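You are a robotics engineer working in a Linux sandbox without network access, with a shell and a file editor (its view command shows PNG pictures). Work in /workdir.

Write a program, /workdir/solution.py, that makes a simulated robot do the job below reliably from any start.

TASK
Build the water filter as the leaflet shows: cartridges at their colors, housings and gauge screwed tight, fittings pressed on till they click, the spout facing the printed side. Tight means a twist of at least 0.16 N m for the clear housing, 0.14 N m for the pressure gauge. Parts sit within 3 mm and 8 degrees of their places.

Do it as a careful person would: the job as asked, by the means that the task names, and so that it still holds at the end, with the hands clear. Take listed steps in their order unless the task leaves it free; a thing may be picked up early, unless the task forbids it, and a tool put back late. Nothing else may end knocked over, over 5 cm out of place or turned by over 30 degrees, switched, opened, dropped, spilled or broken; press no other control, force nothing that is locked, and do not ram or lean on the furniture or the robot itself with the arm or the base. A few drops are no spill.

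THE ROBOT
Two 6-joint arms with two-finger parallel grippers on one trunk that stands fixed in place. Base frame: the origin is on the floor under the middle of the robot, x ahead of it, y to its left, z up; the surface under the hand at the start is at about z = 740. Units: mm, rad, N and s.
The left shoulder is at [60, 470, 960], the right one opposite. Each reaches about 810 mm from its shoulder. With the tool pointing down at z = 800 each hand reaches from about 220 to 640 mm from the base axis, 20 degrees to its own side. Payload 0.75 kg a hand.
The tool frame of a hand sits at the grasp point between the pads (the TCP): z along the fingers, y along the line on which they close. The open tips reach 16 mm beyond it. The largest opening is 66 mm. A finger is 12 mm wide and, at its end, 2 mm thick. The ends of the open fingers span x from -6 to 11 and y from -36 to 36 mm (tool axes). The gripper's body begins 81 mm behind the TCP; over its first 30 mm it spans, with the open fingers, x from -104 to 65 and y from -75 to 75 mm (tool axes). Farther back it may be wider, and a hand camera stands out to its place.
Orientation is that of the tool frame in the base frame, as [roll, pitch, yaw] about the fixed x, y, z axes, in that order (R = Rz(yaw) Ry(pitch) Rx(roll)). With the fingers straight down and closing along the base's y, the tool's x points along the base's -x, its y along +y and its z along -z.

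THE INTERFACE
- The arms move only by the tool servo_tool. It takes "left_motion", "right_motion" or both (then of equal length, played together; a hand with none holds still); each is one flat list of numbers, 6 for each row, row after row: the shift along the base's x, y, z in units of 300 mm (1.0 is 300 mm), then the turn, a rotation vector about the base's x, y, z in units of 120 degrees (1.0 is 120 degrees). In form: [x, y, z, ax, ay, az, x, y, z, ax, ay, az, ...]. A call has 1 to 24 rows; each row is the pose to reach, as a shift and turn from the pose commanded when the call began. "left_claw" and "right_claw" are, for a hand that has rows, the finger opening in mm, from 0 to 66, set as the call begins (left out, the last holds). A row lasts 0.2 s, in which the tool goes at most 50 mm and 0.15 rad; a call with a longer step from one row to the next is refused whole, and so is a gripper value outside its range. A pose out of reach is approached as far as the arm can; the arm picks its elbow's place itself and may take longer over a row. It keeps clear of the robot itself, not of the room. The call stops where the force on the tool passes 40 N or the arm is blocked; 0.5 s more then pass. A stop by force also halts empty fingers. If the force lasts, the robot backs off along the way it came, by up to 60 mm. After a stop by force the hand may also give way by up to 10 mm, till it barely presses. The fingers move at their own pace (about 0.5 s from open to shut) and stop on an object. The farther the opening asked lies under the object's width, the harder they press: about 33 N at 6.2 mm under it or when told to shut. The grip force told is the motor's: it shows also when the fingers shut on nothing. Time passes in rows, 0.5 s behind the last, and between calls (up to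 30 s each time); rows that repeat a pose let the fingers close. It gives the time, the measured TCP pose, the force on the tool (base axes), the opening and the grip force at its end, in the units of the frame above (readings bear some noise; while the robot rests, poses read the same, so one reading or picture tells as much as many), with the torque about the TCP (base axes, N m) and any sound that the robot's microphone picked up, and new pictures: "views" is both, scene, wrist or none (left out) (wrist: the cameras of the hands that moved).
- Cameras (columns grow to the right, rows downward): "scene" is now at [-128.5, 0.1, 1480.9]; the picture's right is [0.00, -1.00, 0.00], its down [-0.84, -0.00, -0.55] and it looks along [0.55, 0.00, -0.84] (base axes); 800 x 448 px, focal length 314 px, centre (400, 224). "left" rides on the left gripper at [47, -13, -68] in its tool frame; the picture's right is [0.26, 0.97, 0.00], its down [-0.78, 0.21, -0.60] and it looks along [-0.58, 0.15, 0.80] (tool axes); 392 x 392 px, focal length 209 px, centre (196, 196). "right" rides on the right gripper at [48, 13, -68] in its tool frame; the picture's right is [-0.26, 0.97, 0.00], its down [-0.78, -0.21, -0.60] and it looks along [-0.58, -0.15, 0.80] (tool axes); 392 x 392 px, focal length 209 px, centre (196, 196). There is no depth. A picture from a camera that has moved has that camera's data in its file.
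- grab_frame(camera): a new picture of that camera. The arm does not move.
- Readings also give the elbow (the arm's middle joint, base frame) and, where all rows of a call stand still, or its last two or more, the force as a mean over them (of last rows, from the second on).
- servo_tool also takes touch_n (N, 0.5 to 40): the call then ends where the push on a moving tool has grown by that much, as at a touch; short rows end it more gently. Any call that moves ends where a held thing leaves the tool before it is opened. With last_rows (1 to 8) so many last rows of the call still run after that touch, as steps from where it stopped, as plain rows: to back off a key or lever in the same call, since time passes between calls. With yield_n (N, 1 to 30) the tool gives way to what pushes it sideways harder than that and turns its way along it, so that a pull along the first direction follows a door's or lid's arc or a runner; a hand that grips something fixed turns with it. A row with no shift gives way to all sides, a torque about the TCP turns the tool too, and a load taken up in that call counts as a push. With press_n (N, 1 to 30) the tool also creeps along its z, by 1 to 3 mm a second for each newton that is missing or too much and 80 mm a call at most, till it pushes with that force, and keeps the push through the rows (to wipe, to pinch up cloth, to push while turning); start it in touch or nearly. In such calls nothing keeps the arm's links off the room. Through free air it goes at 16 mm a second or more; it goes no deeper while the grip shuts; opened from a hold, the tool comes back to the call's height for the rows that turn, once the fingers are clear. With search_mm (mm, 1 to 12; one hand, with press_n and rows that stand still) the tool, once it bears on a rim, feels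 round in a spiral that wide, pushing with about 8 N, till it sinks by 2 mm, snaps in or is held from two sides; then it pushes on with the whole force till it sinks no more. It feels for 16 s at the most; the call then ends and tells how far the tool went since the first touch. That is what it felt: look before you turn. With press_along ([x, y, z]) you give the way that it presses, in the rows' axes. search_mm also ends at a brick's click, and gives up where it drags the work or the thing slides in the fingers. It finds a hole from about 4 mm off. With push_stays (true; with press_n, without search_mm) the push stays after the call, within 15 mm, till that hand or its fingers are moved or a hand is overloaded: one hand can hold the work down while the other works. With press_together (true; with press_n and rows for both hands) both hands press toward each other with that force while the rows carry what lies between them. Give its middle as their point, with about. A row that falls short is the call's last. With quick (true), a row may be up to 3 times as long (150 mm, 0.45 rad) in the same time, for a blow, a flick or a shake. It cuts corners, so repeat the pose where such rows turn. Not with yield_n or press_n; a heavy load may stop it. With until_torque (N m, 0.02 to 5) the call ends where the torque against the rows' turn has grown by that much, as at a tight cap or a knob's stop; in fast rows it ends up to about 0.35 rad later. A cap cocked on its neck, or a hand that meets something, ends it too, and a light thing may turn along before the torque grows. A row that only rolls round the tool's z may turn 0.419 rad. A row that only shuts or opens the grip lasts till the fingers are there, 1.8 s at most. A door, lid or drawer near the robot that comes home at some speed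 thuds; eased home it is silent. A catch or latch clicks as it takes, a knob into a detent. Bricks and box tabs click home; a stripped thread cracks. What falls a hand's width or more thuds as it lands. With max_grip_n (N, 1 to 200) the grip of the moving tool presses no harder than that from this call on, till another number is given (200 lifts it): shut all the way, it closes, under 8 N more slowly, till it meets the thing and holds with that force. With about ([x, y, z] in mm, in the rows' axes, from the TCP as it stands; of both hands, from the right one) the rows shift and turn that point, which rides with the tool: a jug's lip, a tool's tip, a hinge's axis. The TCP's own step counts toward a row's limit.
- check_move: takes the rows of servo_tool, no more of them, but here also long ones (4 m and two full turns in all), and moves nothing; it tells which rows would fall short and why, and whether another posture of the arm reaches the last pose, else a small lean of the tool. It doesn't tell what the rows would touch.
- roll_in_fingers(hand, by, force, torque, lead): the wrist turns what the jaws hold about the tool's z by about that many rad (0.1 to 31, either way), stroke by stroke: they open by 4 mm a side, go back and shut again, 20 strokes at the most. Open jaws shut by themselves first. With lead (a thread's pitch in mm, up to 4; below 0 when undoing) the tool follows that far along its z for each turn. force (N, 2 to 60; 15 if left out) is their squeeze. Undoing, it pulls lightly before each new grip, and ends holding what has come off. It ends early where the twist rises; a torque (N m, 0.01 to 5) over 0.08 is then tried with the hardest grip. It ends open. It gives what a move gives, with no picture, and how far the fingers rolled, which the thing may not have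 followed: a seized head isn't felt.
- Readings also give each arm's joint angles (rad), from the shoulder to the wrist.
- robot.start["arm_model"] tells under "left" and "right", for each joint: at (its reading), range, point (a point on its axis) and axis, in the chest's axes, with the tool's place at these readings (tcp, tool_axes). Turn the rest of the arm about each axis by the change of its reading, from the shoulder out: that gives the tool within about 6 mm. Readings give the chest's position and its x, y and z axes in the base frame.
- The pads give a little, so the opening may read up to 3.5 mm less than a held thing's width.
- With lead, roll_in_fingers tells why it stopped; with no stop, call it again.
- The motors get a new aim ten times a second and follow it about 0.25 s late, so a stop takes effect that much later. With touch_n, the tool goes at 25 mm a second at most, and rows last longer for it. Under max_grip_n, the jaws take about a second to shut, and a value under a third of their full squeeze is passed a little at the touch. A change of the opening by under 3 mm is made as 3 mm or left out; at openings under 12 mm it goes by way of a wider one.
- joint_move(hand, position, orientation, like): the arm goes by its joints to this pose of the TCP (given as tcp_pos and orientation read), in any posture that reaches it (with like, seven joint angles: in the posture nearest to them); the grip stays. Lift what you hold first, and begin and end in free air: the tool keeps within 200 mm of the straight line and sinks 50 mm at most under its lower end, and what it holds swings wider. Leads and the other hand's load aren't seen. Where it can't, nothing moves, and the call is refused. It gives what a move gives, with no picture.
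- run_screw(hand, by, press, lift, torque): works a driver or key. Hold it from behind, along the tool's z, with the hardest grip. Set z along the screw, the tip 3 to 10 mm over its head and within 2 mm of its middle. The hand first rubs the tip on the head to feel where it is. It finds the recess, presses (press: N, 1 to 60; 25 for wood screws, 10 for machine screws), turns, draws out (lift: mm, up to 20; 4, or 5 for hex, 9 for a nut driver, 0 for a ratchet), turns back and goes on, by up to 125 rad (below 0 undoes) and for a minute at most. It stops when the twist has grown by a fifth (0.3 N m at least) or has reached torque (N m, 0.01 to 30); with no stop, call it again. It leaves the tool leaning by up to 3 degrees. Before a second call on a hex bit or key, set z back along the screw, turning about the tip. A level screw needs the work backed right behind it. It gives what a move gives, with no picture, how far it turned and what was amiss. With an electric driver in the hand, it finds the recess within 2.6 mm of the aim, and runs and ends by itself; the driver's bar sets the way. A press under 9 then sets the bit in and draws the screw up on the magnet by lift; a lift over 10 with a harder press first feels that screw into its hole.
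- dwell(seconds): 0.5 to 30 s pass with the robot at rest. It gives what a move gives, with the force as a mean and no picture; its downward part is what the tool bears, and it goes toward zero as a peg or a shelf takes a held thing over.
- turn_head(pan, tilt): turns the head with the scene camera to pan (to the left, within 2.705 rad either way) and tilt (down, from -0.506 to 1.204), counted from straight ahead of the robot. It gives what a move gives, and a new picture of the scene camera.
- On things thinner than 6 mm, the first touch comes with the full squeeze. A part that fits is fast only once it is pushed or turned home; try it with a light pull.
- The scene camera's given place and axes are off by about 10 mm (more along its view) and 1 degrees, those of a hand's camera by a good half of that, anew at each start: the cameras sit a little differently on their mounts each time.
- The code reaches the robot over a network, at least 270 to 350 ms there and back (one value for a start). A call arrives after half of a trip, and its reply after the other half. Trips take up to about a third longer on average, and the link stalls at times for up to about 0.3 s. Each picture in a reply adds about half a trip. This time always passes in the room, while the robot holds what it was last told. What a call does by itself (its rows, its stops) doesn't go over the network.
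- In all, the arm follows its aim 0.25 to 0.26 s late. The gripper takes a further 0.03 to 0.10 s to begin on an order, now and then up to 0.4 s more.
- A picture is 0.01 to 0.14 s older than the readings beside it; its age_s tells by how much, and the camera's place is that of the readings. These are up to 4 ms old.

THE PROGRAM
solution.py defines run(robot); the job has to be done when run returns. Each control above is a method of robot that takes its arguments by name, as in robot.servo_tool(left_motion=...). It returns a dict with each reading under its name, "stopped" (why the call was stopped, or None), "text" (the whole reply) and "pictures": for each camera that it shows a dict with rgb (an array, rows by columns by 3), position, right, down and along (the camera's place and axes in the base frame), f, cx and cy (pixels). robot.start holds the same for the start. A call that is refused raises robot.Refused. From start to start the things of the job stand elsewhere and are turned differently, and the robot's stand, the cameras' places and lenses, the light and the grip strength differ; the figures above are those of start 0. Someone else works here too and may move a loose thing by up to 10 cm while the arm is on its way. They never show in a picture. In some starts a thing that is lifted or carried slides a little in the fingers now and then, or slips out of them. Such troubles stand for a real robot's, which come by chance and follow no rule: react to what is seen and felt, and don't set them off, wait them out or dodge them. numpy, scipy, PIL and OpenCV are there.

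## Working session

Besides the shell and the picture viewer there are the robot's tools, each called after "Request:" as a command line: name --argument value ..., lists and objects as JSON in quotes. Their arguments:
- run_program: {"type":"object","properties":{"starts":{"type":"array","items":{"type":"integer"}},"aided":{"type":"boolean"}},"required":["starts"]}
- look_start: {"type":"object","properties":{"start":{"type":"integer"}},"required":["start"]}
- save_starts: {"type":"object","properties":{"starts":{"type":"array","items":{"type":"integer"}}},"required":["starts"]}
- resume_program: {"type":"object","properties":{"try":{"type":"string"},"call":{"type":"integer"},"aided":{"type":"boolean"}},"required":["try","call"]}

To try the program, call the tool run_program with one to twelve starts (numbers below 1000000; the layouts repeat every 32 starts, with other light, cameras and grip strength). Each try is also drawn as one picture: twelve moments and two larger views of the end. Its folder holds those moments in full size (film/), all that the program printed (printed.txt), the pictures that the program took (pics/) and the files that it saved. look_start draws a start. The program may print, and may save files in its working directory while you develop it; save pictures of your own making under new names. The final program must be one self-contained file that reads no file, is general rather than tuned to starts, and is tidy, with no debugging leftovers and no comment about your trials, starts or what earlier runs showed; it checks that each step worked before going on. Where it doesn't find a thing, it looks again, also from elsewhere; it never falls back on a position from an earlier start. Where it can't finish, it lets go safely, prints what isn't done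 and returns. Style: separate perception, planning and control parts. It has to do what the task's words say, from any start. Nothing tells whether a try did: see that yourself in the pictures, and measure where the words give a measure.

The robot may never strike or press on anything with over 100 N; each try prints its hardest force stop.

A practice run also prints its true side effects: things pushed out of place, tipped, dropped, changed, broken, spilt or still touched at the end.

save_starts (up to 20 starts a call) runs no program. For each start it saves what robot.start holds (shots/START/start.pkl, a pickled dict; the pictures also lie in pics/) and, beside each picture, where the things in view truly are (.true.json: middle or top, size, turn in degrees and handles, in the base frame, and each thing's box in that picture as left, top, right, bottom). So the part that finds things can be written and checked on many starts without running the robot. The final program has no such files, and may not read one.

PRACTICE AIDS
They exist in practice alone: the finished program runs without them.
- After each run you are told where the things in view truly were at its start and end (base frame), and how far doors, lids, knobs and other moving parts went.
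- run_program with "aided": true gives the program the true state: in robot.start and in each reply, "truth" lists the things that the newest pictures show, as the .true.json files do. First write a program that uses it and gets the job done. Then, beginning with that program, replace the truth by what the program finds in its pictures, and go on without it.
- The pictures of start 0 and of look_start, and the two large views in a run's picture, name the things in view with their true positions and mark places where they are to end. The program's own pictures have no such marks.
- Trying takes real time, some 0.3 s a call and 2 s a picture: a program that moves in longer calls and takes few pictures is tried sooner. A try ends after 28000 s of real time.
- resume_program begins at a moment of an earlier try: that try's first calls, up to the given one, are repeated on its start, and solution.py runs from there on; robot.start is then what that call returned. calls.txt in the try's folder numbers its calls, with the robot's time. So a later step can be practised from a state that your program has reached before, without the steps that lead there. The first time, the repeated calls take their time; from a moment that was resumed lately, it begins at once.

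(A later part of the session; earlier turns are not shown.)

```bash
cd /workdir; ls; wc -l src/*.py; cat build.py; cat dbg.txt
```

```text
__pycache__
adj.py
ba.py
ba2.py
basep.pkl
build.py
cal.pkl
cal2.pkl
cals.pkl
ctl.py
dbg.txt
dev.py
dv.py
ed.py
fake.py
fing.py
fit.py
fric.py
fric2.py
held_cases.pkl
hs.py
kin.py
kin2.py
lib0.py
mont.py
parts_ba.py
pics
runs
shots
solution.py
sp.py
sq.py
src
start0
t1.py
t10.py
t11.py
t12.py
t13.py
t14.py
t15.py
t16.py
t17.py
t18.py
t19.py
t2.py
t20.py
t21.py
t22.py
t23.py
t24.py
t25.py
t26.py
t27.py
t28.py
t29.py
t3.py
t30.py
t4.py
t5.py
t6.py
t7.py
t8.py
t9.py
tab.py
v
wf.py
x_exp.py
x_only.py
   119 src/00_geometry.py
   146 src/10_models.py
   163 src/12_parts.py
   321 src/20_view.py
    91 src/22_calibration.py
   244 src/24_world.py
   141 src/30_space.py
   338 src/32_planner.py
   260 src/40_control.py
   504 src/50_job.py
  2327 total
import glob,sys
src=''.join(open(f).read() for f in sorted(glob.glob('/workdir/src/*.py')))
open('/workdir/wf.py','w').write(src)
if 'final' in sys.argv: open('/workdir/solution.py','w').write(src)
if 'dbg' in sys.argv: open('/workdir/solution.py','w').write(src+open('/workdir/dbg.txt').read()+''.join(open(f).read() for f in sys.argv[2:]))


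# ---------------- DEBUG TAIL
import pickle as _pk, time as _tm, traceback as _tb, os as _os, builtins as _bi
np.set_printoptions(precision=1, suppress=True, linewidth=200)
_OUT = None
def say(*a): _bi.print(*a, file=_OUT, flush=True)
_NAMES = {'blue cap': 'blue centering cap', 'spout': 'chrome spout'}
_S = dict(job=None, n=0, truth=[], pic=0, t0=0)
def _truth(kind, p):
    T = [t for t in _S['truth'] if t['name'] == _NAMES.get(kind.name, kind.name)]
    return min(T, key=lambda t: length(np.array(t['centre']) - p)) if T else None
def _terr(kind, T):
    c = carry(T, (0, 0, kind.height / 2)); t = _truth(kind, c)
    if t is None or length(np.array(t['centre']) - c) > 60: return 'notruth'
    return 'est-true %s tilt %s/%.0f' % (c - t['centre'] - _S.get('off', 0), t.get('tilt'), np.arccos(np.clip(T[2, 2], -1, 1)) / DEG)
def _wrap(cls, name, after=None, before=None):
    f = getattr(cls, name)
    def g(*a, **k):
        if before: before(*a, **k)
        r = f(*a, **k)
        if after: after(r, *a, **k)
        return r
    setattr(cls, name, staticmethod(g) if isinstance(cls.__dict__[name], staticmethod) else g)
def _state():
    w = _S['job'].world; c = w.calibration
    return dict(cal=(c.state.copy(), c.covariance.copy(), c.mounts), table=w.table.pose, leaflet=w.leaflet.pose, base=w.base.pose,
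                parts=[(t.pose, t.rest, t.doubt, None if t.mount is None else t.mount.copy()) for t in w.parts], wood=dict(w.wood))
def _call(r, link, control, **k):
    _S['n'] += 1
    if r.get('truth'): _S['truth'] = r['truth']
    if r.get('heard'): say('      heard', r['heard'])
    if r.get('stopped'): say('      STOP', r['stopped'][:90])
    if 'out of reach' in r['text']: say('      REACH', [l for l in r['text'].split('\n') if 'out of reach' in l])
    if r.get('pictures') and _S['job']:
        _S['pic'] += 1; _pk.dump((r, _state()), open('p%03d.pkl' % _S['pic'], 'wb'))
_wrap(Link, 'call', _call)
def _at(): return '[%d p%d %.0fs]' % (_S['n'], _S['pic'], _tm.time() - _S['t0'])
def _fs(f): return 'FAIL' if f is None else 'share %.2f n%d' % (f.share, f.points)
_wrap(World, 'refine', lambda r, w, v, t, rad: say('    refine p%d' % _S['pic'], t.kind.name, 'r%.0f' % rad, _fs(r), t.spot[:2, 3], 'rest', t.rest, _terr(t.kind, t.pose)))
_wrap(World, 'measure', lambda r, w, v, t, c, **k: say('    measure p%d' % _S['pic'], t.kind.name, _fs(r), '' if r is None else '%s %s' % (between(t.pose, r.pose) / np.repeat((1, DEG), 3), _terr(t.kind, r.pose))))
_wrap(World, 'measure_held', lambda r, w, v, t, c: say('    held p%d' % _S['pic'], t.kind.name, _fs(r), '' if r is None else '%s %s' % (between(t.pose, r.pose) / np.repeat((1, DEG), 3), _terr(t.kind, r.pose))))
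def _ob(w, *a, **k): _S['b'] = w.calibration.base
def _oa(r, w, v, *a, **k):
    t = _truth(BASE, w.base.pose[:3, 3]); b = w.base.pose
    if r and t and length(v.camera[:3, 3] - b[:3, 3]) < 500: _S['off'] = np.r_[b[:2, 3] - t['centre'][:2], 0]
    if not _S.get('quiet'): say('    base p%d' % _S['pic'], _fs(_S.get('fit')) if r else 'FAIL ' + _fs(_S.get('fit')), 'moved', between(_S['b'], b)[[0, 1, 5]] / (1, 1, DEG), '' if t is None else 'est-true %s %.1f' % (b[:2, 3] - t['centre'][:2], wrapped(heading(b) - t['yaw'] * DEG) / DEG))
_wrap(World, 'observe_base', _oa, _ob)
_wrap(View, 'fit', lambda r, *a, **k: _S.update(fit=r))
_wrap(World, 'calibrate', lambda r, *a: (_S.update(quiet=0), say('  calibrated', r, _at())), lambda *a: _S.update(quiet=1))
def _db(w, *a): _S['miss'] = w.missing()
_wrap(World, 'discover', lambda r, w, *a: _S['miss'] and say('    discover p%d' % _S['pic'], [(t.kind.name, None if t.pose is None else t.spot[:2, 3].round().tolist()) for t in _S['miss']] if len(_S['miss']) < 9 else [t.kind.name for t in w.missing()]), _db)
def _mv(j, t, m):
    T = t.pose @ m.turn @ m.grasp.tool
    say('  pick', t.kind.name, m.hand, 'cost %.1f' % m.cost, 'grasp', grasps_of(t.kind).index(m.grasp), 'w', m.grasp.width, 'lean %.0f>%.0f' % (lean(T) / DEG, lean(m.target @ m.grasp.tool) / DEG), 'to', m.target[:2, 3], 'rest', m.rest, _at())
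_wrap(Job, 'pick', None, _mv)
_wrap(Job, 'close_on', lambda r, j, a, T, g: say('    gripped w %.1f err' % a.width, a.error(T, PAD) / np.repeat((1, DEG), 3), 'q', (a.q / DEG).round(), _at()))
def _snap(j, p):
    say('STEP', p, 'part' if p.part else '', _at())
    _pk.dump((_state(), [(None if q.part is None else j.world.parts.index(q.part), q.done) for q in j.places], {h: (a.command, a.bias, a.drag) for h, a in j.arms.items()}), open('s%d.pkl' % _S['n'], 'wb'))
_wrap(Job, 'advance', None, _snap)
_wrap(Job, 'drag', lambda r, j, way, h, g: say('    dragged', between(way[-1], j.world.base.pose) / np.repeat((1, DEG), 3), _at()), lambda j, way, h, g: say('  drag', h, way[0][:2, 3], way[-1][:2, 3], 'turn %.0f' % (wrapped(heading(way[-1]) - heading(way[0])) / DEG), 'lean %.0f' % (lean(g.tool) / DEG), _at()))
_wrap(Arm, 'enter', lambda r, a, T, p, *d: say('    enter left %.1f' % r, a.error(T, p) / np.repeat((1, DEG), 3), 'F %.1f' % a.bearing(), 'q', (a.q / DEG).round(), _at()))
_wrap(Arm, 'glide', lambda r, a, T, p, *x: say('    glide left %.1f' % r, a.error(T, p) / np.repeat((1, DEG), 3), 'F %.1f' % a.bearing(), _at()))
_wrap(Job, 'press', lambda r, j, a, p, m: say('    press', r, 'dz %.1f F %.1f' % (a.tool[2, 3] - _S['z'], a.bearing()), _at()), lambda j, a, p, m: _S.update(z=a.tool[2, 3]))
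_wrap(Job, 'tighten', lambda r, a: say('    tighten', r, 'tw %.2f' % a.twisting(), 'M', a.read('wrist_torque')[2], 'turn %.1f' % ((a.q[5] - _S['z']) / DEG), 'total %.2f' % (_S.pop('roll', 0) / 2 / np.pi), _at()), lambda a: _S.update(z=a.q[5]))
_wrap(Arm, 'roll', lambda r, a, ang, *x, **k: k and _S.update(roll=_S.get('roll', 0) + a.q[5] - _S['q6']), lambda a, *x, **k: _S.update(q6=a.q[5]))
def print(*a): say('!!', *a, _at()); _bi.print(*a)
def run(robot):
    global _OUT
    _OUT = open('t.txt', 'w'); _S['t0'] = _tm.time()
    try:
        job = _S['job'] = MAKE(robot)
        SETUP(job)
        job.run()
    except Exception:
        say(_tb.format_exc()); _bi.print('CRASH')
def SETUP(job): pass

def MAKE(robot): return Job(robot)
def _resumed(robot, file):
    d = _pk.load(open('/workdir/runs/' + file, 'rb'))
    st = d[1] if '/p' in file else d[0]
    W = World.__new__(World); c = W.calibration = Calibration.__new__(Calibration); c.state, c.covariance, c.mounts = st['cal']
    W.table = Thing(TABLE, st['table']); W.leaflet = Thing(LEAFLET, st['leaflet']); W.base = Thing(BASE, st['base']); W.refuted = []; W.wood = st['wood']
    W.parts = [Thing(k, *p) for k, p in zip(PARTS, st['parts'])]
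    init = World.__init__; World.__init__ = lambda self, start: self.__dict__.update(W.__dict__)
    job = Job(robot); World.__init__ = init
    if '/s' in file:
        for p, (i, done) in zip(job.places, d[1]): p.part, p.done = None if i is None else job.world.parts[i], done
        for h, a in job.arms.items(): a.bias, a.drag = d[2][h][1:]
        job.survey = lambda: True
    return job
```

```bash
cd /workdir; cat src/50_job.py
```

```text
# ============================================================================================= job

PARKED = {hand: solve_arm(rot_z(side * 50 * DEG) @ pose(280, 0, 130) @ rot_y(np.pi)) for hand, side in zip(HANDS, (1, -1))}
SCREW_TORQUE = 0.36
# How deep a part has to be on before it is let go (mm), and how hard it is pushed to get there (N).
ENGAGEMENT = {SEAL: (1.5, 4), CAP: (2, 4), GAUGE: (4.5, 8), HOUSING: (98, 6), **{kind: (10, 6) for kind in CARTRIDGES}}
SCREW_GRIPS = {GAUGE: (PLATE_TOP + 37, 52.0), HOUSING: (PLATE_TOP + 125, MAX_OPENING)}


@dataclass
class Load:
    """A part in a hand, with its pose in the tool frame."""
    arm: Arm
    thing: Thing
    grasp: Grasp
    held: np.ndarray

    @property
    def pose(self):
        return self.arm.tool @ self.held

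    @property
    def mouth(self):
        return self.held[:3, 3]

    def tool_for(self, part_pose):
        return part_pose @ inverse(self.held)

    def is_held(self):
        return -0.25 * self.grasp.width - 2 < self.arm.width - self.grasp.width < 4 and self.arm.width > 2.5


class Job:
    """Surveys the table, brings the base within reach and works through the leaflet, checking each step."""

    def __init__(self, robot):
        self.link = Link(robot)
        self.world = World(robot.start)
        self.planner = Planner(self.world)
        self.arms = {hand: Arm(self.link, hand, self.world.calibration) for hand in HANDS}
        self.places = leaflet_steps()

    def run(self):
        if self.persist(self.survey, 3):
            self.persist(self.position_base, 5)
            for place in self.places:
                self.link.clicked = False
                if not self.persist(lambda: self.advance(place), 10) and place.part is None:
                    break
        self.recover()
        left = [str(place) for place in self.places if not place.done]
        print('Not done, or not surely: ' + ', '.join(left) if left else 'The filter is built.')

    def persist(self, step, mishaps):
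        """Repeats a step until it tells that its aim is reached; False if that fails too often."""
        self.planner.restlessness = 0.0
        for _ in range(mishaps + 14):
            try:
                if step():
                    return True
            except Mishap as mishap:
                print('Mishap:', mishap)
                self.planner.restlessness += 0.5
                self.recover()
                mishaps -= 1
                if not mishaps:
                    break
        return False

    def recover(self):
        """Lets go, draws both hands back and parks them."""
        for arm in self.arms.values():
            try:
                if not self.is_parked(arm):
                    arm.relax()
                    arm.open(min(arm.width + 12, MAX_OPENING))
                    arm.line(backed(arm.tool, 30))
            except Mishap as mishap:
                print('Could not draw back:', mishap)
            try:
                self.park(arm)
            except Mishap as mishap:
                print('Could not park:', mishap)

    # ---- getting about and looking

    def travel(self, arm, goal, opening=None, load=None):
        """Moves over everything to a posture, empty (setting the opening) or with a load."""
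        if load is None:
            way = self.planner.route(arm.hand, arm.q, goal, self.planner.relief(), max(opening or 0, arm.width))
        else:
            way = self.planner.route(arm.hand, arm.q, goal, self.planner.relief(load.thing), arm.width,
                                     carry(load.held, load.thing.kind.skin))
        if way is None:
            raise Mishap('there is no free way')
        arm.follow(way, claw=opening)

    @staticmethod
    def is_parked(arm):
        return np.abs(arm.q - PARKED[arm.hand]).max() < 0.1

    def park(self, arm):
        if not self.is_parked(arm):
            self.travel(arm, PARKED[arm.hand])
            arm.resync()

    def use(self, hand):
        """The arm of this hand, once the other is out of its way."""
        self.park(self.arms[HANDS[hand == HANDS[0]]])
        return self.arms[hand]

    def look(self, arm):
        return self.world.view(arm.photograph(), arm.hand)

    def look_from(self, hand, q):
        self.travel(self.use(hand), q, MAX_OPENING)
        return self.look(self.arms[hand])

    def look_at_base(self, arm):
        view = self.look(arm)
        if not self.world.find_base(view):
            raise Mishap('the base is not where it was')
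        return view

    def overview(self):
        for arm in self.arms.values():
            self.park(arm)
        view = self.world.view(self.link.overview(), 'scene')
        self.world.find_base(view)
        self.world.review(view)

    def survey(self):
        """Finds furniture, base and parts, and calibrates both arms by looking at the base."""
        world = self.world
        for arm in self.arms.values():
            self.park(arm)
        overview = self.link.overview()
        world.find_furniture(world.view(overview, 'scene'))
        if not world.find_base(world.view(overview, 'scene')):
            raise Mishap('the base is not in sight')
        world.review(world.view(overview, 'scene'))
        readings = {hand: [] for hand in HANDS}
        for hand in HANDS:
            for q in self.planner.calibration_postures(hand, self.planner.relief(), 6):
                self.travel(self.use(hand), q, MAX_OPENING)
                readings[hand].append(self.arms[hand].photograph())
        if min(world.calibrate(overview, readings).values()) < 4:
            raise Mishap('too few good views of the base')
        for thing in world.loose():
            thing.pose = None
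        world.find_furniture(world.view(overview, 'scene'))
        world.review(world.view(overview, 'scene'))
        for hand in HANDS:
            for reading in readings[hand]:
                world.inspect(world.view(reading, hand))
        self.sweep(lambda: all(thing.pose is not None and thing.doubt < UNCONFIRMED for thing in world.parts))
        return True

    def sweep(self, enough):
        """Looks over the table with the hands' cameras until that is enough."""
        for side, (x, y) in product((1, -1), ((620, 380), (620, 110), (330, 110), (330, 380))):
            found = None if enough() else self.planner.overlook(np.array([x, side * y, TABLE_Z]))
            if found is not None:
                view = self.look_from(*found)
                self.world.inspect(view)
                self.world.discover(view, (x, side * y), 260)
                self.world.inspect(view)

    # ---- picking and putting

    def plan(self, things, place, clearing):
        """The part that is easiest to move, and its move."""
        postures = {hand: arm.q for hand, arm in self.arms.items()}
        moves = [(thing, self.planner.transfer(thing, place, postures, clearing)) for thing in things]
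        return min([item for item in moves if item[1] is not None], key=lambda item: item[1].cost, default=(None, None))

    def scout(self, thing, move):
        """Looks at a part from nearby."""
        world = self.world
        lookout = move and self.planner.lookout(move.hand, thing.pose @ move.turn @ move.grasp.tool, thing)
        found = self.planner.overlook(thing.pose[:3, 3], (230, 330)) if lookout is None else (move.hand, lookout)
        if found is None:
            return
        view = self.look_from(*found)
        if not (world.refine(view, thing, thing.doubt) or world.refine(view, thing, 60)):
            if thing.doubt >= UNCONFIRMED:
                world.refuted.append((thing.kind, thing.spot[:2, 3]))
            thing.pose = None
            raise Mishap(f'the {thing.kind.name} is not where it was')
        world.inspect(view)

    def close_on(self, arm, T, grasp):
        """Goes in from hovering and grips."""
        arm.settle(raised(backed(T, HOVER), 4), PAD, 1.0, 4)
        arm.line(raised(T, 4), 6)
        if arm.glide(T, PAD) > 2.5:
            raise Mishap('the fingers met something')
        arm.settle(T, PAD, 0.9, 3)
        arm.grip(grasp.force)

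    def pick(self, thing, move):
        arm, grasp, before = self.use(move.hand), move.grasp, thing.pose
        self.travel(arm, arm.posture(raised(backed(before @ move.turn @ grasp.tool, HOVER), 4)), grasp.opening)
        if not self.world.refine(self.look(arm), thing, 5) or (np.abs(between(before, thing.pose)) > np.repeat((12, 0.25), 3)).any():
            thing.doubt = UNCONFIRMED
            raise Mishap(f'the {thing.kind.name} is not where it was')
        T = thing.pose @ move.turn @ grasp.tool
        self.close_on(arm, T, grasp)
        off = between(arm.tool @ pose(*PAD), T @ pose(*PAD)) * (1, 0, 1, 0, 1, not thing.kind.round)
        load = Load(arm, thing, grasp, pose(*PAD) @ twist(off) @ pose(*-PAD) @ inverse(grasp.tool))
        if not load.is_held():
            thing.doubt = UNCONFIRMED
            raise Mishap(f'the fingers missed the {thing.kind.name}')
        return load

    def check_load(self, load, view):
        """Makes sure that the part is still held, and measures how it sits in the fingers if the view shows that."""
        if not load.is_held():
            raise Mishap(f'the {load.thing.kind.name} slipped away')
        load.thing.pose = load.pose
        fit = self.world.measure_held(view, load.thing, load.arm.tool @ pose(*PAD))
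        if fit is not None:
            load.thing.pose, load.held = fit.pose, inverse(load.arm.tool) @ fit.pose

    def put_down(self, load, target, rest):
        arm, thing = load.arm, load.thing
        self.travel(arm, arm.posture(raised(load.tool_for(target), 20)), load=load)
        self.check_load(load, self.look(arm))
        T = load.tool_for(target)
        arm.line(raised(T, 6), 5)
        arm.settle(raised(T, 6), PAD, 1.2, 4)
        arm.glide(raised(T, -2), PAD, 2.5, 3)
        spot = load.pose @ inverse(thing.kind.rests[rest])
        thing.pose, thing.rest, thing.doubt = on_table(*spot[:2, 3], heading(spot)) @ thing.kind.rests[rest], rest, 5.0
        self.let_go(arm, load.grasp.opening)

    @staticmethod
    def let_go(arm, opening):
        arm.relax()
        arm.open(opening)
        arm.line(backed(arm.tool, HOVER), 8)

    def shift(self, things, place, clearing=None, depth=2):
        """Moves one of the parts one step toward its place, or else something that keeps the hands from them."""
        thing, move = self.plan(things, place, clearing)
        thing = thing or max(things, key=lambda thing: thing.doubt)
        if move is not None or thing.doubt >= UNCONFIRMED:
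            self.scout(thing, move)
            thing, move = self.plan([thing], place, clearing)
        if move is None:
            for thing in things if depth else []:
                obstacle, base = self.planner.obstacle(thing), clearing.base if clearing else self.world.base.pose
                if obstacle is not None:
                    area = [(drum(170, 0, 1, 'mask'), thing.spot)] + (clearing.pieces if clearing else built(base, self.places))
                    return self.shift([obstacle], self.place_of(obstacle), Clearing(area, base), depth - 1)
            raise Mishap(f'no hand can take the {place.kind.name}')
        load = self.pick(thing, move)
        try:
            if move.rest is None:
                self.insert(load, place, inverse(self.world.base.pose @ place.mount(place.release)) @ move.target)
            else:
                self.put_down(load, move.target, move.rest)
        except Mishap:
            if thing.mount is None:
                self.get_rid_of(load)
            raise

    def get_rid_of(self, load):
        """After a mishap, puts down what the hand still holds; a part that is not put down has to be looked for."""
        arm, thing = load.arm, load.thing
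        for _ in range(3):
            refuge = load.is_held() and self.planner.refuge(arm.hand, arm.q, thing, load.held, load.grasp.opening)
            try:
                if refuge:
                    return self.put_down(load, *refuge)
            except Mishap as mishap:
                print('Mishap:', mishap)
                self.planner.restlessness += 0.5
        thing.pose = None

    # ---- the base

    def position_base(self):
        """Drags the base to where the hands can work on it and makes room around it; tells whether all stands well."""
        self.overview()
        drags = ((way, blockers, self.planner.base_grasp(way, blockers)) for way, blockers in self.planner.base_drags(self.places))
        way, blockers, hold = next((drag for drag in drags if drag[2] is not None), ([self.world.base.pose], [], None))
        blockers += self.planner.hemmed_in(way[-1], self.places)
        if blockers:
            area = [(BASE.solids[0], T) for T in way] + built(way[-1], self.places)
            self.shift(blockers[:1], self.place_of(blockers[0]), Clearing(area, way[-1]))
        elif hold is not None:
            self.drag(way, *hold)
        return hold is None and not blockers

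    def place_of(self, thing):
        return next(place for place in self.places if place.kind is thing.kind and place.part is None)

    def drag(self, way, hand, grasp):
        world, arm = self.world, self.use(hand)
        self.travel(arm, arm.posture(raised(backed(world.base.pose @ grasp.tool, HOVER), 4)), MAX_OPENING)
        self.look_at_base(arm)
        if length(between(way[0], world.base.pose)[:2]) > 10:
            raise Mishap('the base is not where it was')
        self.close_on(arm, world.base.pose @ grasp.tool, grasp)
        held = inverse(arm.tool) @ world.base.pose
        if abs(arm.width - grasp.width) > 5:
            raise Mishap('the fingers missed the base')
        try:
            arm.haul([blend(A, B, share) @ inverse(held) for A, B in zip(way, way[1:]) for share in (0.5, 1)])
        finally:
            world.move_base(8, 5, arm.tool @ held)
        self.let_go(arm, MAX_OPENING)

    # ---- building

    def advance(self, place):
        """Does the next thing that the place needs; tells whether it is done."""
        place.fixed |= place.fixing == 'press' and self.link.clicked
        if place.part is None:
            self.fetch(place)
        elif not place.seen:
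            self.verify(place)
        elif place.fixing == 'press':
            self.press_with_fingertips(place)
        else:
            self.screw(place)
        return place.done

    def fetch(self, place):
        """Moves a part toward its place; one that is caught askew comes first."""
        world = self.world
        self.overview()
        self.sweep(lambda: world.loose(place.kind))
        things = world.loose(place.kind)
        if not things:
            world.refuted.clear()
            raise Mishap(f'no {place.kind.name} is in sight')
        self.shift([thing for thing in things if thing.rest is None] or things, place)

    def opening_of(self, place, view=None):
        """The pose of a part that just meets its place; a cartridge that it goes over is measured first."""
        T = self.world.base.pose @ place.mount(place.entry)
        if place.kind in (CAP, HOUSING):
            under = next(other.part for other in self.places if other.xy == place.xy and other.kind in CARTRIDGES)
            if view is not None and place.kind is CAP:
                self.world.measure(view, under, spread((0.3, 0.3, 0.3), (1, 1, 0.01)))
            T[:2, 3] = carry(under.pose, (0, 0, under.kind.height))[:2]
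        return T

    def insert(self, load, place, turn):
        """Brings the part onto its port or post, presses a fitting on, and lets go."""
        arm = load.arm
        self.travel(arm, arm.posture(raised(load.tool_for(self.opening_of(place) @ turn), 15)), load=load)
        for offset in ((0, 0), (0, 0), (0, 0), (1.5, 0), (-1.5, 0), (0, 1.5), (0, -1.5)):
            T = pose(*offset) @ load.tool_for(self.opening_of(place, self.look_with(load)) @ turn)
            if length(arm.error(T, load.mouth)[:2]) > 12:
                self.travel(arm, arm.posture(raised(T, 15)), load=load)
            elif self.engage(load, place, turn, T):
                break
        else:
            raise Mishap(f'the {place} does not go on')
        place.part, load.thing.mount = load.thing, place.seat
        self.world.move_base(0, 0)
        if place.fixing == 'press':
            self.press(arm, load.mouth, 30, 32)
        self.let_go(arm, load.grasp.opening)

    def engage(self, load, place, turn, T):
        """Lowers the part, which meets its place with the tool at T. If it does not go on, lifts it and gives False."""
        arm, (depth, push) = load.arm, ENGAGEMENT.get(place.kind, (6, 9))
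        arm.line(raised(T, 12), 5)
        arm.settle(raised(T, 12), load.mouth, 1.5, 3)
        if arm.enter(T, load.mouth, 4, push) < 2:
            if place.release < place.entry - 4:
                T = load.tool_for(self.world.base.pose @ place.mount(place.release) @ turn)
                arm.glide(T, load.mouth, 5 if place.kind is HOUSING else 3, push)
            if self.link.clicked:
                return True
            self.look_with(load)
            if load.pose[2, 3] < TABLE_Z + place.entry - depth:
                return True
        arm.line(raised(arm.tool, max(0, place.entry + TABLE_Z + 15 - load.pose[2, 3])), 6)
        return False

    def look_with(self, load):
        """Measures the base, and the part in the hand."""
        load.thing.pose = load.pose
        view = self.look_at_base(load.arm)
        self.check_load(load, view)
        return view

    def views_of(self, point):
        """Pictures of a point of the base: from the hand that is at work there, then from elsewhere."""
        yield from [self.look(arm) for arm in self.arms.values() if not self.is_parked(arm)]
        for glance in self.planner.glances(point):
            yield self.look_from(*glance)

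    def verify(self, place):
        """Makes sure by sight that the part sits on its place. If it is seen askew or elsewhere, it is loose again."""
        world, thing, views = self.world, place.part, []
        for view in filter(world.find_base, self.views_of(carry(world.base.pose @ place.seat, (0, 0, thing.kind.height / 2)))):
            place.seen = world.sits(view, place)
            if place.seen:
                return
            views.append(view)
        if views and not place.fixed:
            fit = max((world.caught(view, place) for view in views), key=lambda fit: fit.share)
            thing.pose = thing.mount = None
            if fit.share > thing.kind.least_share + 0.2:
                thing.pose, thing.rest, thing.doubt = fit.pose, None, 3.0
            else:
                self.overview()
                self.sweep(lambda: thing.pose is not None and thing.doubt < UNCONFIRMED)
            if thing.pose is not None and thing.doubt < UNCONFIRMED:
                place.part = None
        if place.part is not None:
            thing.pose, thing.mount = world.base.pose @ place.seat, place.seat
        raise Mishap(f'the {place} does not sit well')

    def press(self, arm, point, most, most_read=np.inf):
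        """Pushes down ever harder until it clicks, or the hand slides. A leaning hand pushes a little along itself."""
        q, start = arm.q, arm.tool
        for force in np.arange(6, most + 1, 3):
            if self.link.clicked or length(arm.error(start, point)[:3]) > 8 or length(arm.read('ft_force')) > most_read:
                break
            arm.send([arm.strain(q, force * np.r_[0.4 * start[:2, 2], -1], point)] * 2)

    def press_with_fingertips(self, place):
        thing, (tools, opening) = place.part, pushes_of(place.kind)
        found = self.planner.best_pose(thing.pose @ tools, opening, self.planner.relief(thing), lean_weight=3.0)
        if found is None:
            raise Mishap(f'no hand reaches the {place}')
        arm, relative = self.use(found[0]), inverse(self.world.base.pose) @ found[1]
        self.travel(arm, arm.posture(raised(backed(found[1], HOVER), 8)), opening)
        self.look_at_base(arm)
        T = self.world.base.pose @ relative
        arm.settle(raised(backed(T, HOVER), 8), FINGERTIP, 1.0, 4)
        arm.line(raised(T, 8), 6)
        place.seen = False
        arm.enter(T, FINGERTIP, 6, 4)
        arm.grip(200)
        self.press(arm, FINGERTIP, 39)
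        arm.relax()
        arm.open(opening)
        arm.line(raised(arm.tool, 4))
        arm.line(backed(arm.tool, HOVER), 8)
        if not self.link.clicked:
            raise Mishap(f'the {place} does not click')

    def screw(self, place):
        """Turns the part on, stroke by stroke, until it is tight."""
        world, thing = self.world, place.part
        height, opening = SCREW_GRIPS[thing.kind]
        found = self.planner.screwing(carry(world.base.pose, (*place.xy, height)), opening, self.planner.relief(thing))
        if found is None:
            raise Mishap(f'no hand can turn the {place}')
        arm, first, last = self.use(found[0]), *found[1:]

        def stance(z, roll):
            return np.r_[arm.posture(pose(*carry(world.base.pose, (*place.xy, z))) @ rot_y(np.pi))[:5], roll]

        def bear_down(force):
            arm.send([arm.strain(stance(arm.tool[2, 3] - TABLE_Z, arm.q[5]), (0, 0, -force), TCP)])

        self.travel(arm, stance(height + HOVER, first), opening)
        self.look_at_base(arm)
        T = world.calibration.tool(arm.hand, stance(height, first))
        arm.settle(raised(T, HOVER), TCP, 1.0, 4)
        place.seen = False
        arm.line(T, 6)
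        for _ in range(int(5.5 * 2 * np.pi / (last - first)) + 2):
            arm.settle(T, TCP)
            arm.grip(20)
            if abs(arm.width - 2 * thing.kind.radius) > 5:
                raise Mishap(f'the fingers missed the {place}')
            while arm.q[5] < last - 0.1:
                bear_down(3)
                if not arm.roll(min(60 * DEG, last - arm.q[5]), 0.15, until_torque=0.15):
                    bear_down(8)
                    place.fixed = self.tighten(arm)
                    if place.fixed:
                        arm.open(opening)
                        arm.line(raised(T @ rot_z(arm.q[5] - first), HOVER), 8)
                        return
            arm.relax()
            arm.open(opening)
            arm.roll(first - arm.command[5], 0.39)
        raise Mishap(f'the {place} does not get tight')

    @staticmethod
    def tighten(arm):
        """Raises the twist well over what counts as tight; False if the part just turns on."""
        start = arm.q[5]
        arm.grip(200)
        while arm.twisting() < SCREW_TORQUE and arm.q[5] < min(start + 20 * DEG, JOINT_HIGH[5] - 4 * DEG):
            arm.roll((SCREW_TORQUE - arm.twisting()) / STIFFNESS[5] + 0.4 * DEG, 0.02)
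        return arm.twisting() > 0.75 * SCREW_TORQUE


def run(robot):
    Job(robot).run()
```

```bash
cd /workdir; cat src/00_geometry.py src/10_models.py src/12_parts.py
```

```text
"""Builds the three-stage water filter with two arms, as its leaflet shows.

The file has five parts: models (shapes and arm kinematics), perception (what is where), planning
(which hand, which grasp, which way), control (moving the soft arms precisely) and the job itself.
Lengths are in mm, angles in rad, forces in N; poses are 4x4 matrices.
"""
from dataclasses import dataclass, field
from functools import cache, cached_property
from itertools import product

import cv2
import numpy as np
from scipy.optimize import nnls
from scipy.spatial import ConvexHull
from scipy.spatial.transform import Rotation

DEG = np.pi / 180
TABLE_Z = 740.0
HANDS = ('left', 'right')


# ======================================================================================== geometry

def pose(x=0.0, y=0.0, z=0.0):
    """A pure shift; like the turns below it takes arrays and then gives arrays of poses."""
    out = np.zeros(np.broadcast(x, y, z).shape + (4, 4)) + np.eye(4)
    out[..., 0, 3], out[..., 1, 3], out[..., 2, 3] = x, y, z
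    return out


def _turn(angle, i, j):
    out = np.zeros(np.shape(angle) + (4, 4)) + np.eye(4)
    out[..., i, i] = out[..., j, j] = np.cos(angle)
    out[..., j, i] = np.sin(angle)
    out[..., i, j] = -out[..., j, i]
    return out


def rot_x(angle):
    return _turn(angle, 1, 2)


def rot_y(angle):
    return _turn(angle, 2, 0)


def rot_z(angle):
    return _turn(angle, 0, 1)


def frame(axes, origin):
    out = np.eye(4)
    out[:3, :3], out[:3, 3] = axes, origin
    return out


def inverse(T):
    return np.linalg.inv(T)


def carry(T, points):
    """Points given in the frame T, expressed in its parent frame."""
    return np.asarray(points, float) @ np.swapaxes(T[..., :3, :3], -1, -2) + (
        T[..., None, :3, 3] if np.ndim(points) > 1 else T[..., :3, 3])


def rotation_vector(R):
    return Rotation.from_matrix(R[:3, :3]).as_rotvec()


def twist(six):
    """The pose with the given shift and rotation vector."""
    return frame(cv2.Rodrigues(np.array(six[3:], float))[0], six[:3])


def between(A, B):
    """Shift and rotation vector that lead from A to B, in the axes of A."""
    step = inverse(A) @ B
    return np.r_[step[:3, 3], rotation_vector(step)]


def blend(A, B, share):
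    return A @ twist(between(A, B) * share)


def raised(T, height):
    return pose(z=height) @ T


def backed(T, distance):
    return T @ pose(z=-distance)


def on_table(x, y, yaw=0.0):
    return pose(x, y, TABLE_Z) @ rot_z(yaw)


def heading(T):
    return np.arctan2(T[..., 1, 0], T[..., 0, 0])


def wrapped(angle):
    return (angle + np.pi) % (2 * np.pi) - np.pi


def length(vectors):
    return np.linalg.norm(vectors, axis=-1)


def spread(shift, turn):
    """Covariance of a small pose error from its deviations in mm and in degrees."""
    return np.diag(np.r_[np.ones(3) * shift, np.ones(3) * turn * DEG] ** 2)


def covariance_at(T, covariance):
    """A pose's covariance as it shows in the frame T that is fixed to it."""
    R = T[:3, :3].T
    A = np.block([[R, R @ np.cross(T[:3, 3], np.eye(3))], [0 * R, R]])
    return A @ covariance @ A.T


# ========================================================================================== models

SHOULDER = {'left': pose(60, 470, 960), 'right': pose(60, -470, 960)}
JOINT_SIGN = {'left': np.array([-1, 1, 1, -1, 1, -1]), 'right': np.ones(6)}
JOINT_LOW = np.array([-3.054, -1.815, 0.035, -3.054, -1.832, -3.054])
JOINT_HIGH = np.array([3.054, 1.2217, 3.106, 3.054, 2.199, 3.054])
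ELBOW_OFFSET, LINK, HAND_LENGTH = 60.0, 300.0, 200.0
MAX_OPENING = 66.0


def links(q):
    """Frames of the six links and of the tool, seen from the shoulder."""
    q = np.moveaxis(np.asarray(q), -1, 0)
    waist = rot_z(q[0])
    upper = waist @ rot_y(q[1])
    fore = upper @ pose(ELBOW_OFFSET, 0, LINK) @ rot_y(q[2])
    roll = fore @ pose(z=LINK) @ rot_z(q[3])
    pitch = roll @ rot_y(q[4])
    hand = pitch @ rot_z(q[5])
    return waist, upper, fore, roll, pitch, hand, hand @ pose(z=HAND_LENGTH)


def forward(q):
    return links(q)[-1]


def solve_arm(T):
    """Joint angles (elbow up, wrist bent down) for tool poses seen from the shoulder; NaN out of reach."""
    wrist = T[..., :3, 3] - HAND_LENGTH * T[..., :3, 2]
    upper, offset = np.hypot(ELBOW_OFFSET, LINK), np.arctan2(ELBOW_OFFSET, LINK)
    cosine = (length(wrist) ** 2 - upper ** 2 - LINK ** 2) / (2 * upper * LINK)
    bend = np.arccos(np.where(np.abs(cosine) <= 1, cosine, np.nan))
    q1 = np.arctan2(wrist[..., 1], wrist[..., 0])
    q2 = (np.arctan2(length(wrist[..., :2]), wrist[..., 2]) - offset
          - np.arctan2(LINK * np.sin(bend), upper + LINK * np.cos(bend)))
    q3 = bend + offset
    M = rot_y(-q2 - q3) @ rot_z(-q1) @ T
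    return np.stack([q1, q2, q3, np.arctan2(M[..., 1, 2], M[..., 0, 2]), np.arccos(np.clip(M[..., 2, 2], -1, 1)),
                     np.arctan2(M[..., 2, 1], -M[..., 2, 0])], -1)


def joint_axes(q):
    frames = links(q)
    axes = np.array([F[:3, k] for F, k in zip(frames, (2, 1, 1, 2, 1, 2))])
    return axes, np.array([F[:3, 3] for F in frames[:6]]), frames


def jacobian(q, point=(0, 0, 0)):
    """Shift of a point of the tool, and turn of the tool, for each joint's motion."""
    axes, origins, frames = joint_axes(q)
    return np.vstack([np.cross(axes, carry(frames[-1], point) - origins).T, axes.T])


def gravity_torques(q):
    axes, origins, frames = joint_axes(q)
    torques = np.zeros(6)
    for kg, link, centre in ((0.79, 1, (20, 0, 227)), (0.74, 2, (0, 0, 186)), (0.115, 4, (0, 0, 45)),
                             (0.75, 5, (-10, 0, 100))):
        moments = np.cross(carry(frames[link], centre) - origins, (0, 0, -9.81e-3 * kg))
        torques[:link + 1] += (axes * moments).sum(1)[:link + 1]
    return torques


@dataclass(eq=False)
class Solid:
    """A convex piece of a thing. Only sharp ones have an outline that can be measured."""
    vertices: np.ndarray
    material: str
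    sharp: bool = True

    @cached_property
    def planes(self):
        return np.unique(ConvexHull(self.vertices).equations.round(5), axis=0)

    @cached_property
    def axis(self):
        """The direction in which it is longest."""
        return np.linalg.svd(self.vertices - self.vertices.mean(0), full_matrices=False)[2][0]

    def moved(self, T):
        return Solid(carry(T, self.vertices), self.material, self.sharp)


def box(xs, ys, zs, material, sharp=True):
    return Solid(np.array(list(product(xs, ys, zs)), float), material, sharp)


def drum(radius, bottom, top, material, chamfer=0.0, x=0.0, y=0.0, sharp=True, sides=32):
    """An upright cylinder whose upper edge may be chamfered."""
    rings = [(bottom, radius), (top - chamfer, radius)] + [(top, radius - chamfer)] * (chamfer > 0)
    angles = np.arange(sides) * 2 * np.pi / sides
    scale = 2 / (1 + np.cos(np.pi / sides))
    return Solid(np.array([(x + scale * r * np.cos(a), y + scale * r * np.sin(a), z) for z, r in rings for a in angles]),
                 material, sharp)


def rod(radius, start, end, material):
    """A cylinder between two points (x, z) of the xz plane."""
    step = np.subtract(end, start)
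    return drum(radius, 0, length(step), material, sides=16).moved(pose(start[0], 0, start[1]) @ rot_y(np.arctan2(*step)))


def surface_points(solids, gap):
    """Points all over the solids, about `gap` apart; corners come first."""
    points = [solid.vertices for solid in solids]
    for solid in solids:
        for corners in solid.vertices[ConvexHull(solid.vertices).simplices]:
            n = int(np.ptp(corners, axis=0).max() / gap * 1.5) + 1
            points.append(np.array([(i, j, n - i - j) for i in range(n + 1) for j in range(n + 1 - i)]) @ corners / n)
    points = np.vstack(points)
    return points[np.unique(np.round(points / gap), axis=0, return_index=True)[1]]


def finger_solids(opening):
    """The ends of both fingers in the tool frame, and masks for their upper parts."""
    tip = [(8.5, 0, 16.4), (-1.3, 0, 16.4), (8.5, 1.8, 16.4), (-1.3, 2, 16.4), (13, 2, -8), (-9.3, 2.2, -8),
           (13, 11, -8), (-9.3, 11, -8), (18.7, 4, -32), (-18.3, 4.6, -32), (18.7, 22, -32), (-18.3, 19, -32)]
    root = [(x, y, z) for xs, ys, z in (((-20, 22), (1, 22), -24), ((-32, 34), (1, 32), -44), ((-30, 32), (1, 34), -62))
            for x in xs for y in ys]
    return [Solid((np.array(corners) + (0, opening / 2, 0)) * (1, side, 1), material, material != 'mask')
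            for corners, material in ((tip, 'black'), (root, 'mask')) for side in (-1, 1)]


HAND_BODY = [box((-36, 30), (-78, 78), (-110, -70), 'mask'), box((-114, -36), (-24, 24), (-150, -92), 'mask'),
             drum(15, -27, 27, 'mask', sides=12).moved(pose(50, 0, -82) @ rot_x(np.pi / 2)),
             drum(38, -245, -110, 'mask', sides=8)]
TCP = np.zeros(3)
PAD = np.array([3.6, 0, 11.0])
FINGERTIP = np.array([3.6, 0, 16.4])

PLATE_TOP, BOSS_TOP, POST_TOP, PORT_TOP = 26.0, 40.0, 70.0, 39.0
POSTS = [(x, 28.0) for x in (-88.0, 0.0, 88.0)]
PORTS = [(x, -44.0) for x in (-124.0, -62.0, 0.0, 62.0, 124.0)]


def base_solids():
    plate = [(sx * (150 - inset), sy * (68 - inset), z) for sx in (-1, 1) for sy in (-1, 1)
             for z, inset in ((3, 1.5), (4.5, 0), (PLATE_TOP - 1.5, 0), (PLATE_TOP, 1.5))]
    return ([Solid(np.array(plate), 'white')]
            + [box((x - 34, x + 34), (-22, -6), (PLATE_TOP, PLATE_TOP + 0.1), colour)
               for x, colour in ((0, 'black'), (88, 'orange'))]
            + [drum(23, PLATE_TOP, BOSS_TOP, 'white', 0, *post) for post in POSTS]
            + [drum(5.9, BOSS_TOP, POST_TOP, 'grey', 2, *post) for post in POSTS]
            + [drum(4.9, PLATE_TOP, PORT_TOP, 'brass' if k == 1 else 'grey', 1.5, *port) for k, port in enumerate(PORTS)])


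def ring_solids(outer, inner, bottom, top, material, pieces=12):
    arcs = (np.arange(pieces)[:, None] + np.linspace(0, 1, 4)) * 2 * np.pi / pieces
    return [Solid(np.array([(r * np.cos(a), r * np.sin(a), z) for z in (bottom, top)
                            for r, angles in ((outer, arc), (inner, arc[[0, -1]])) for a in angles]), material)
            for arc in arcs]


HUB_TOP = 28.0


def spout_solids(hub, hub_ends, tube, material):
    arch = [(24 * (1 - np.cos(a)), 105.5 + 24 * np.sin(a)) for a in np.linspace(0, np.pi, 7)]
    line = [(0, hub_ends[1])] + arch + [(48, 96)]
    return [drum(hub, *hub_ends, material, 1)] + [rod(tube, a, b, material) for a, b in zip(line, line[1:])]


def lying(height, middle, pitch=0.0, roll=0.0):
    """A part on its side, its axis along x; the point at `middle` on its axis is `height` over the origin."""
    return pose(z=height) @ rot_y(np.pi / 2 + pitch) @ rot_z(np.pi / 2 + roll) @ pose(z=-middle)


@dataclass(eq=False)
class Kind:
    """A sort of thing. Its frame has z up and its origin under its axis, as it sits in the filter."""
    name: str
    solids: list
    rests: list = field(default_factory=lambda: [np.eye(4)])
    round: bool = True
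    least_share: float = 0.55
    gleam: list = None

    def look(self, rest):
        """The solids that show in a picture: of a mirror lying on the table only what reflects the room."""
        return self.gleam if self.gleam and rest else self.solids

    def least_score(self, rest):
        """How well the colours match at the least where the thing really is; a standing mirror looks like the table."""
        return 0.1 if self.gleam and not rest else 0.27

    @cached_property
    def vertices(self):
        return np.vstack([solid.vertices for solid in self.solids])

    @cached_property
    def skin(self):
        return surface_points(self.solids, 10)

    @cached_property
    def height(self):
        return self.vertices[:, 2].max()

    @cached_property
    def radius(self):
        return length(self.vertices[:, :2]).max()

    def alike(self, T, count=24):
        """All poses that put this sort of thing into the same space as T does."""
        return T[..., None, :, :] @ rot_z(np.linspace(0, 2 * np.pi, count if self.round else 1, endpoint=False))

    def yaws(self, rest):
        """The turns on the table that look different."""
        if self.round and abs(rest[2, 2]) > 0.99:
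            return np.zeros(1)
        extent = length(carry(rest, self.vertices)[:, :2]).max()
        return np.linspace(0, 2 * np.pi, 4 * int(2 + extent / 9), endpoint=False)


def cartridge(colour):
    return Kind(colour + ' cartridge', [drum(19.8, 0, 90, colour, 1), drum(7, 90, 90.05, 'mask', sharp=False)])


BASE = Kind('filter base', base_solids(), round=False)
SEAL = Kind('rubber seal', ring_solids(14.9, 6.9, 0, 9, 'black'))
CAP = Kind('blue cap', [drum(23.5, 0, 9, 'blue', 1), drum(11, 9, 17, 'blue')])
CARTRIDGES = [cartridge(colour) for colour in ('white', 'black', 'orange')]
RED_CAP = Kind('red port cap', [drum(10, 0, 19, 'red', 1.5)])
KNOB = Kind('green flow knob', [drum(15.8, 0, 22, 'green', 1.5)])
GAUGE = Kind('pressure gauge', [drum(8.5, 0, 18.5, 'brass'), drum(20, 18.5, 32.4, 'black', 1), drum(18, 32.4, 32.5, 'white')])
ELBOW = Kind('inlet elbow', [drum(10.6, 0, 29.7, 'grey', 0.7), rod(7, (0, 20.7), (23.4, 20.7), 'grey'),
                             rod(5.5, (23.4, 20.7), (27.8, 20.7), 'blue')],
             [np.eye(4), lying(10.6, 15, roll=-9 * DEG), lying(10.6, 15, roll=189 * DEG)], round=False)
HOUSING = Kind('clear housing', ring_solids(28.8, 26.4, 0, 17.8, 'white')
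               + [drum(28, 17.8, 108, 'clear'), drum(28.8, 108, 130.8, 'white', 1.5)],
               [np.eye(4), lying(28.8, 65.4)])
SPOUT = Kind('spout', spout_solids(17, (0, HUB_TOP), 4.5, 'mirror'),
             [np.eye(4), lying(13, 62, 6.5 * DEG), lying(13, 62, 6.5 * DEG, np.pi)],
             round=False, least_share=0.4, gleam=spout_solids(16, (2, 25), 3.5, 'gleam'))
LEAFLET = Kind('leaflet', [box((0, 3), (-210, 210), zs, material, material != 'mask').moved(rot_y(28 * DEG))
                           for zs, material in (((0, 110), 'white'), ((110, 302), 'mask'))]
               + [box((8, 150), (-210, 210), (0, 3), 'mask', False)], round=False)
TABLE = Kind('table', [box((-360, 360), (-650, 650), (-1, 0), 'wood')], round=False)
PLATFORM = box((-300, 183), (-700, 700), (765, 833), 'mask', False)
PARTS = [CARTRIDGES[2], CARTRIDGES[0], *[HOUSING] * 3, CARTRIDGES[1], *[CAP] * 3, GAUGE, KNOB, RED_CAP, SPOUT, ELBOW,
         *[SEAL] * 3]


@dataclass(eq=False)
class Thing:
    """One real thing and where it is believed to be.

    `rest` tells how it rests on the table (None if it is caught askew); `mount` is its pose on the base once it sits there.
    """
    kind: Kind
    pose: np.ndarray = None
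    rest: int = 0
    doubt: float = 0.0
    mount: np.ndarray = None

    @property
    def spot(self):
        """Its place on the table: the frame that its rest pose is given in."""
        return on_table(*self.pose[:2, 3]) if self.rest is None else self.pose @ inverse(self.kind.rests[self.rest])

    @property
    def pieces(self):
        return [(solid, self.pose) for solid in self.kind.solids]


@dataclass(eq=False)
class Place:
    """Where a part belongs on the base, and how it is fixed there.

    The heights are those of its lower end: where it meets the base, where it is let go, where it lodges by itself.
    """
    kind: Kind
    xy: tuple
    entry: float
    release: float
    lodge: float
    fixing: str = ''
    yaw: float = 0.0
    part: Thing = None
    fixed: bool = False
    seen: bool = False

    @property
    def done(self):
        return self.seen and (self.fixed or not self.fixing)

    @property
    def seat(self):
        return self.mount(PLATE_TOP if self.fixed else self.lodge)

    def mount(self, z):
        return pose(*self.xy, z) @ rot_z(self.yaw)

    def __str__(self):
        return self.kind.name + (f' of stage {POSTS.index(self.xy) + 1}' if self.xy in POSTS else '')


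def leaflet_steps():
    """The places in the order of the leaflet."""
    return ([Place(ELBOW, PORTS[0], PORT_TOP, 27, 27, 'press', np.pi),
             Place(RED_CAP, PORTS[2], PORT_TOP, 27, 27, 'press'),
             Place(KNOB, PORTS[3], PORT_TOP, 27, 27, 'press'),
             Place(GAUGE, PORTS[1], PORT_TOP, 32, 31, 'screw')]
            + [Place(SEAL, post, POST_TOP, 66, BOSS_TOP) for post in POSTS]
            + [Place(kind, post, POST_TOP, 51, 49) for post, kind in zip(POSTS, CARTRIDGES)]
            + [Place(CAP, post, 139, 135, 133.5) for post in POSTS]
            + [Place(HOUSING, post, 143, 37, 35.5, 'screw') for post in POSTS]
            + [Place(SPOUT, PORTS[4], PORT_TOP, 27, 27, 'press', -np.pi / 2)])
```

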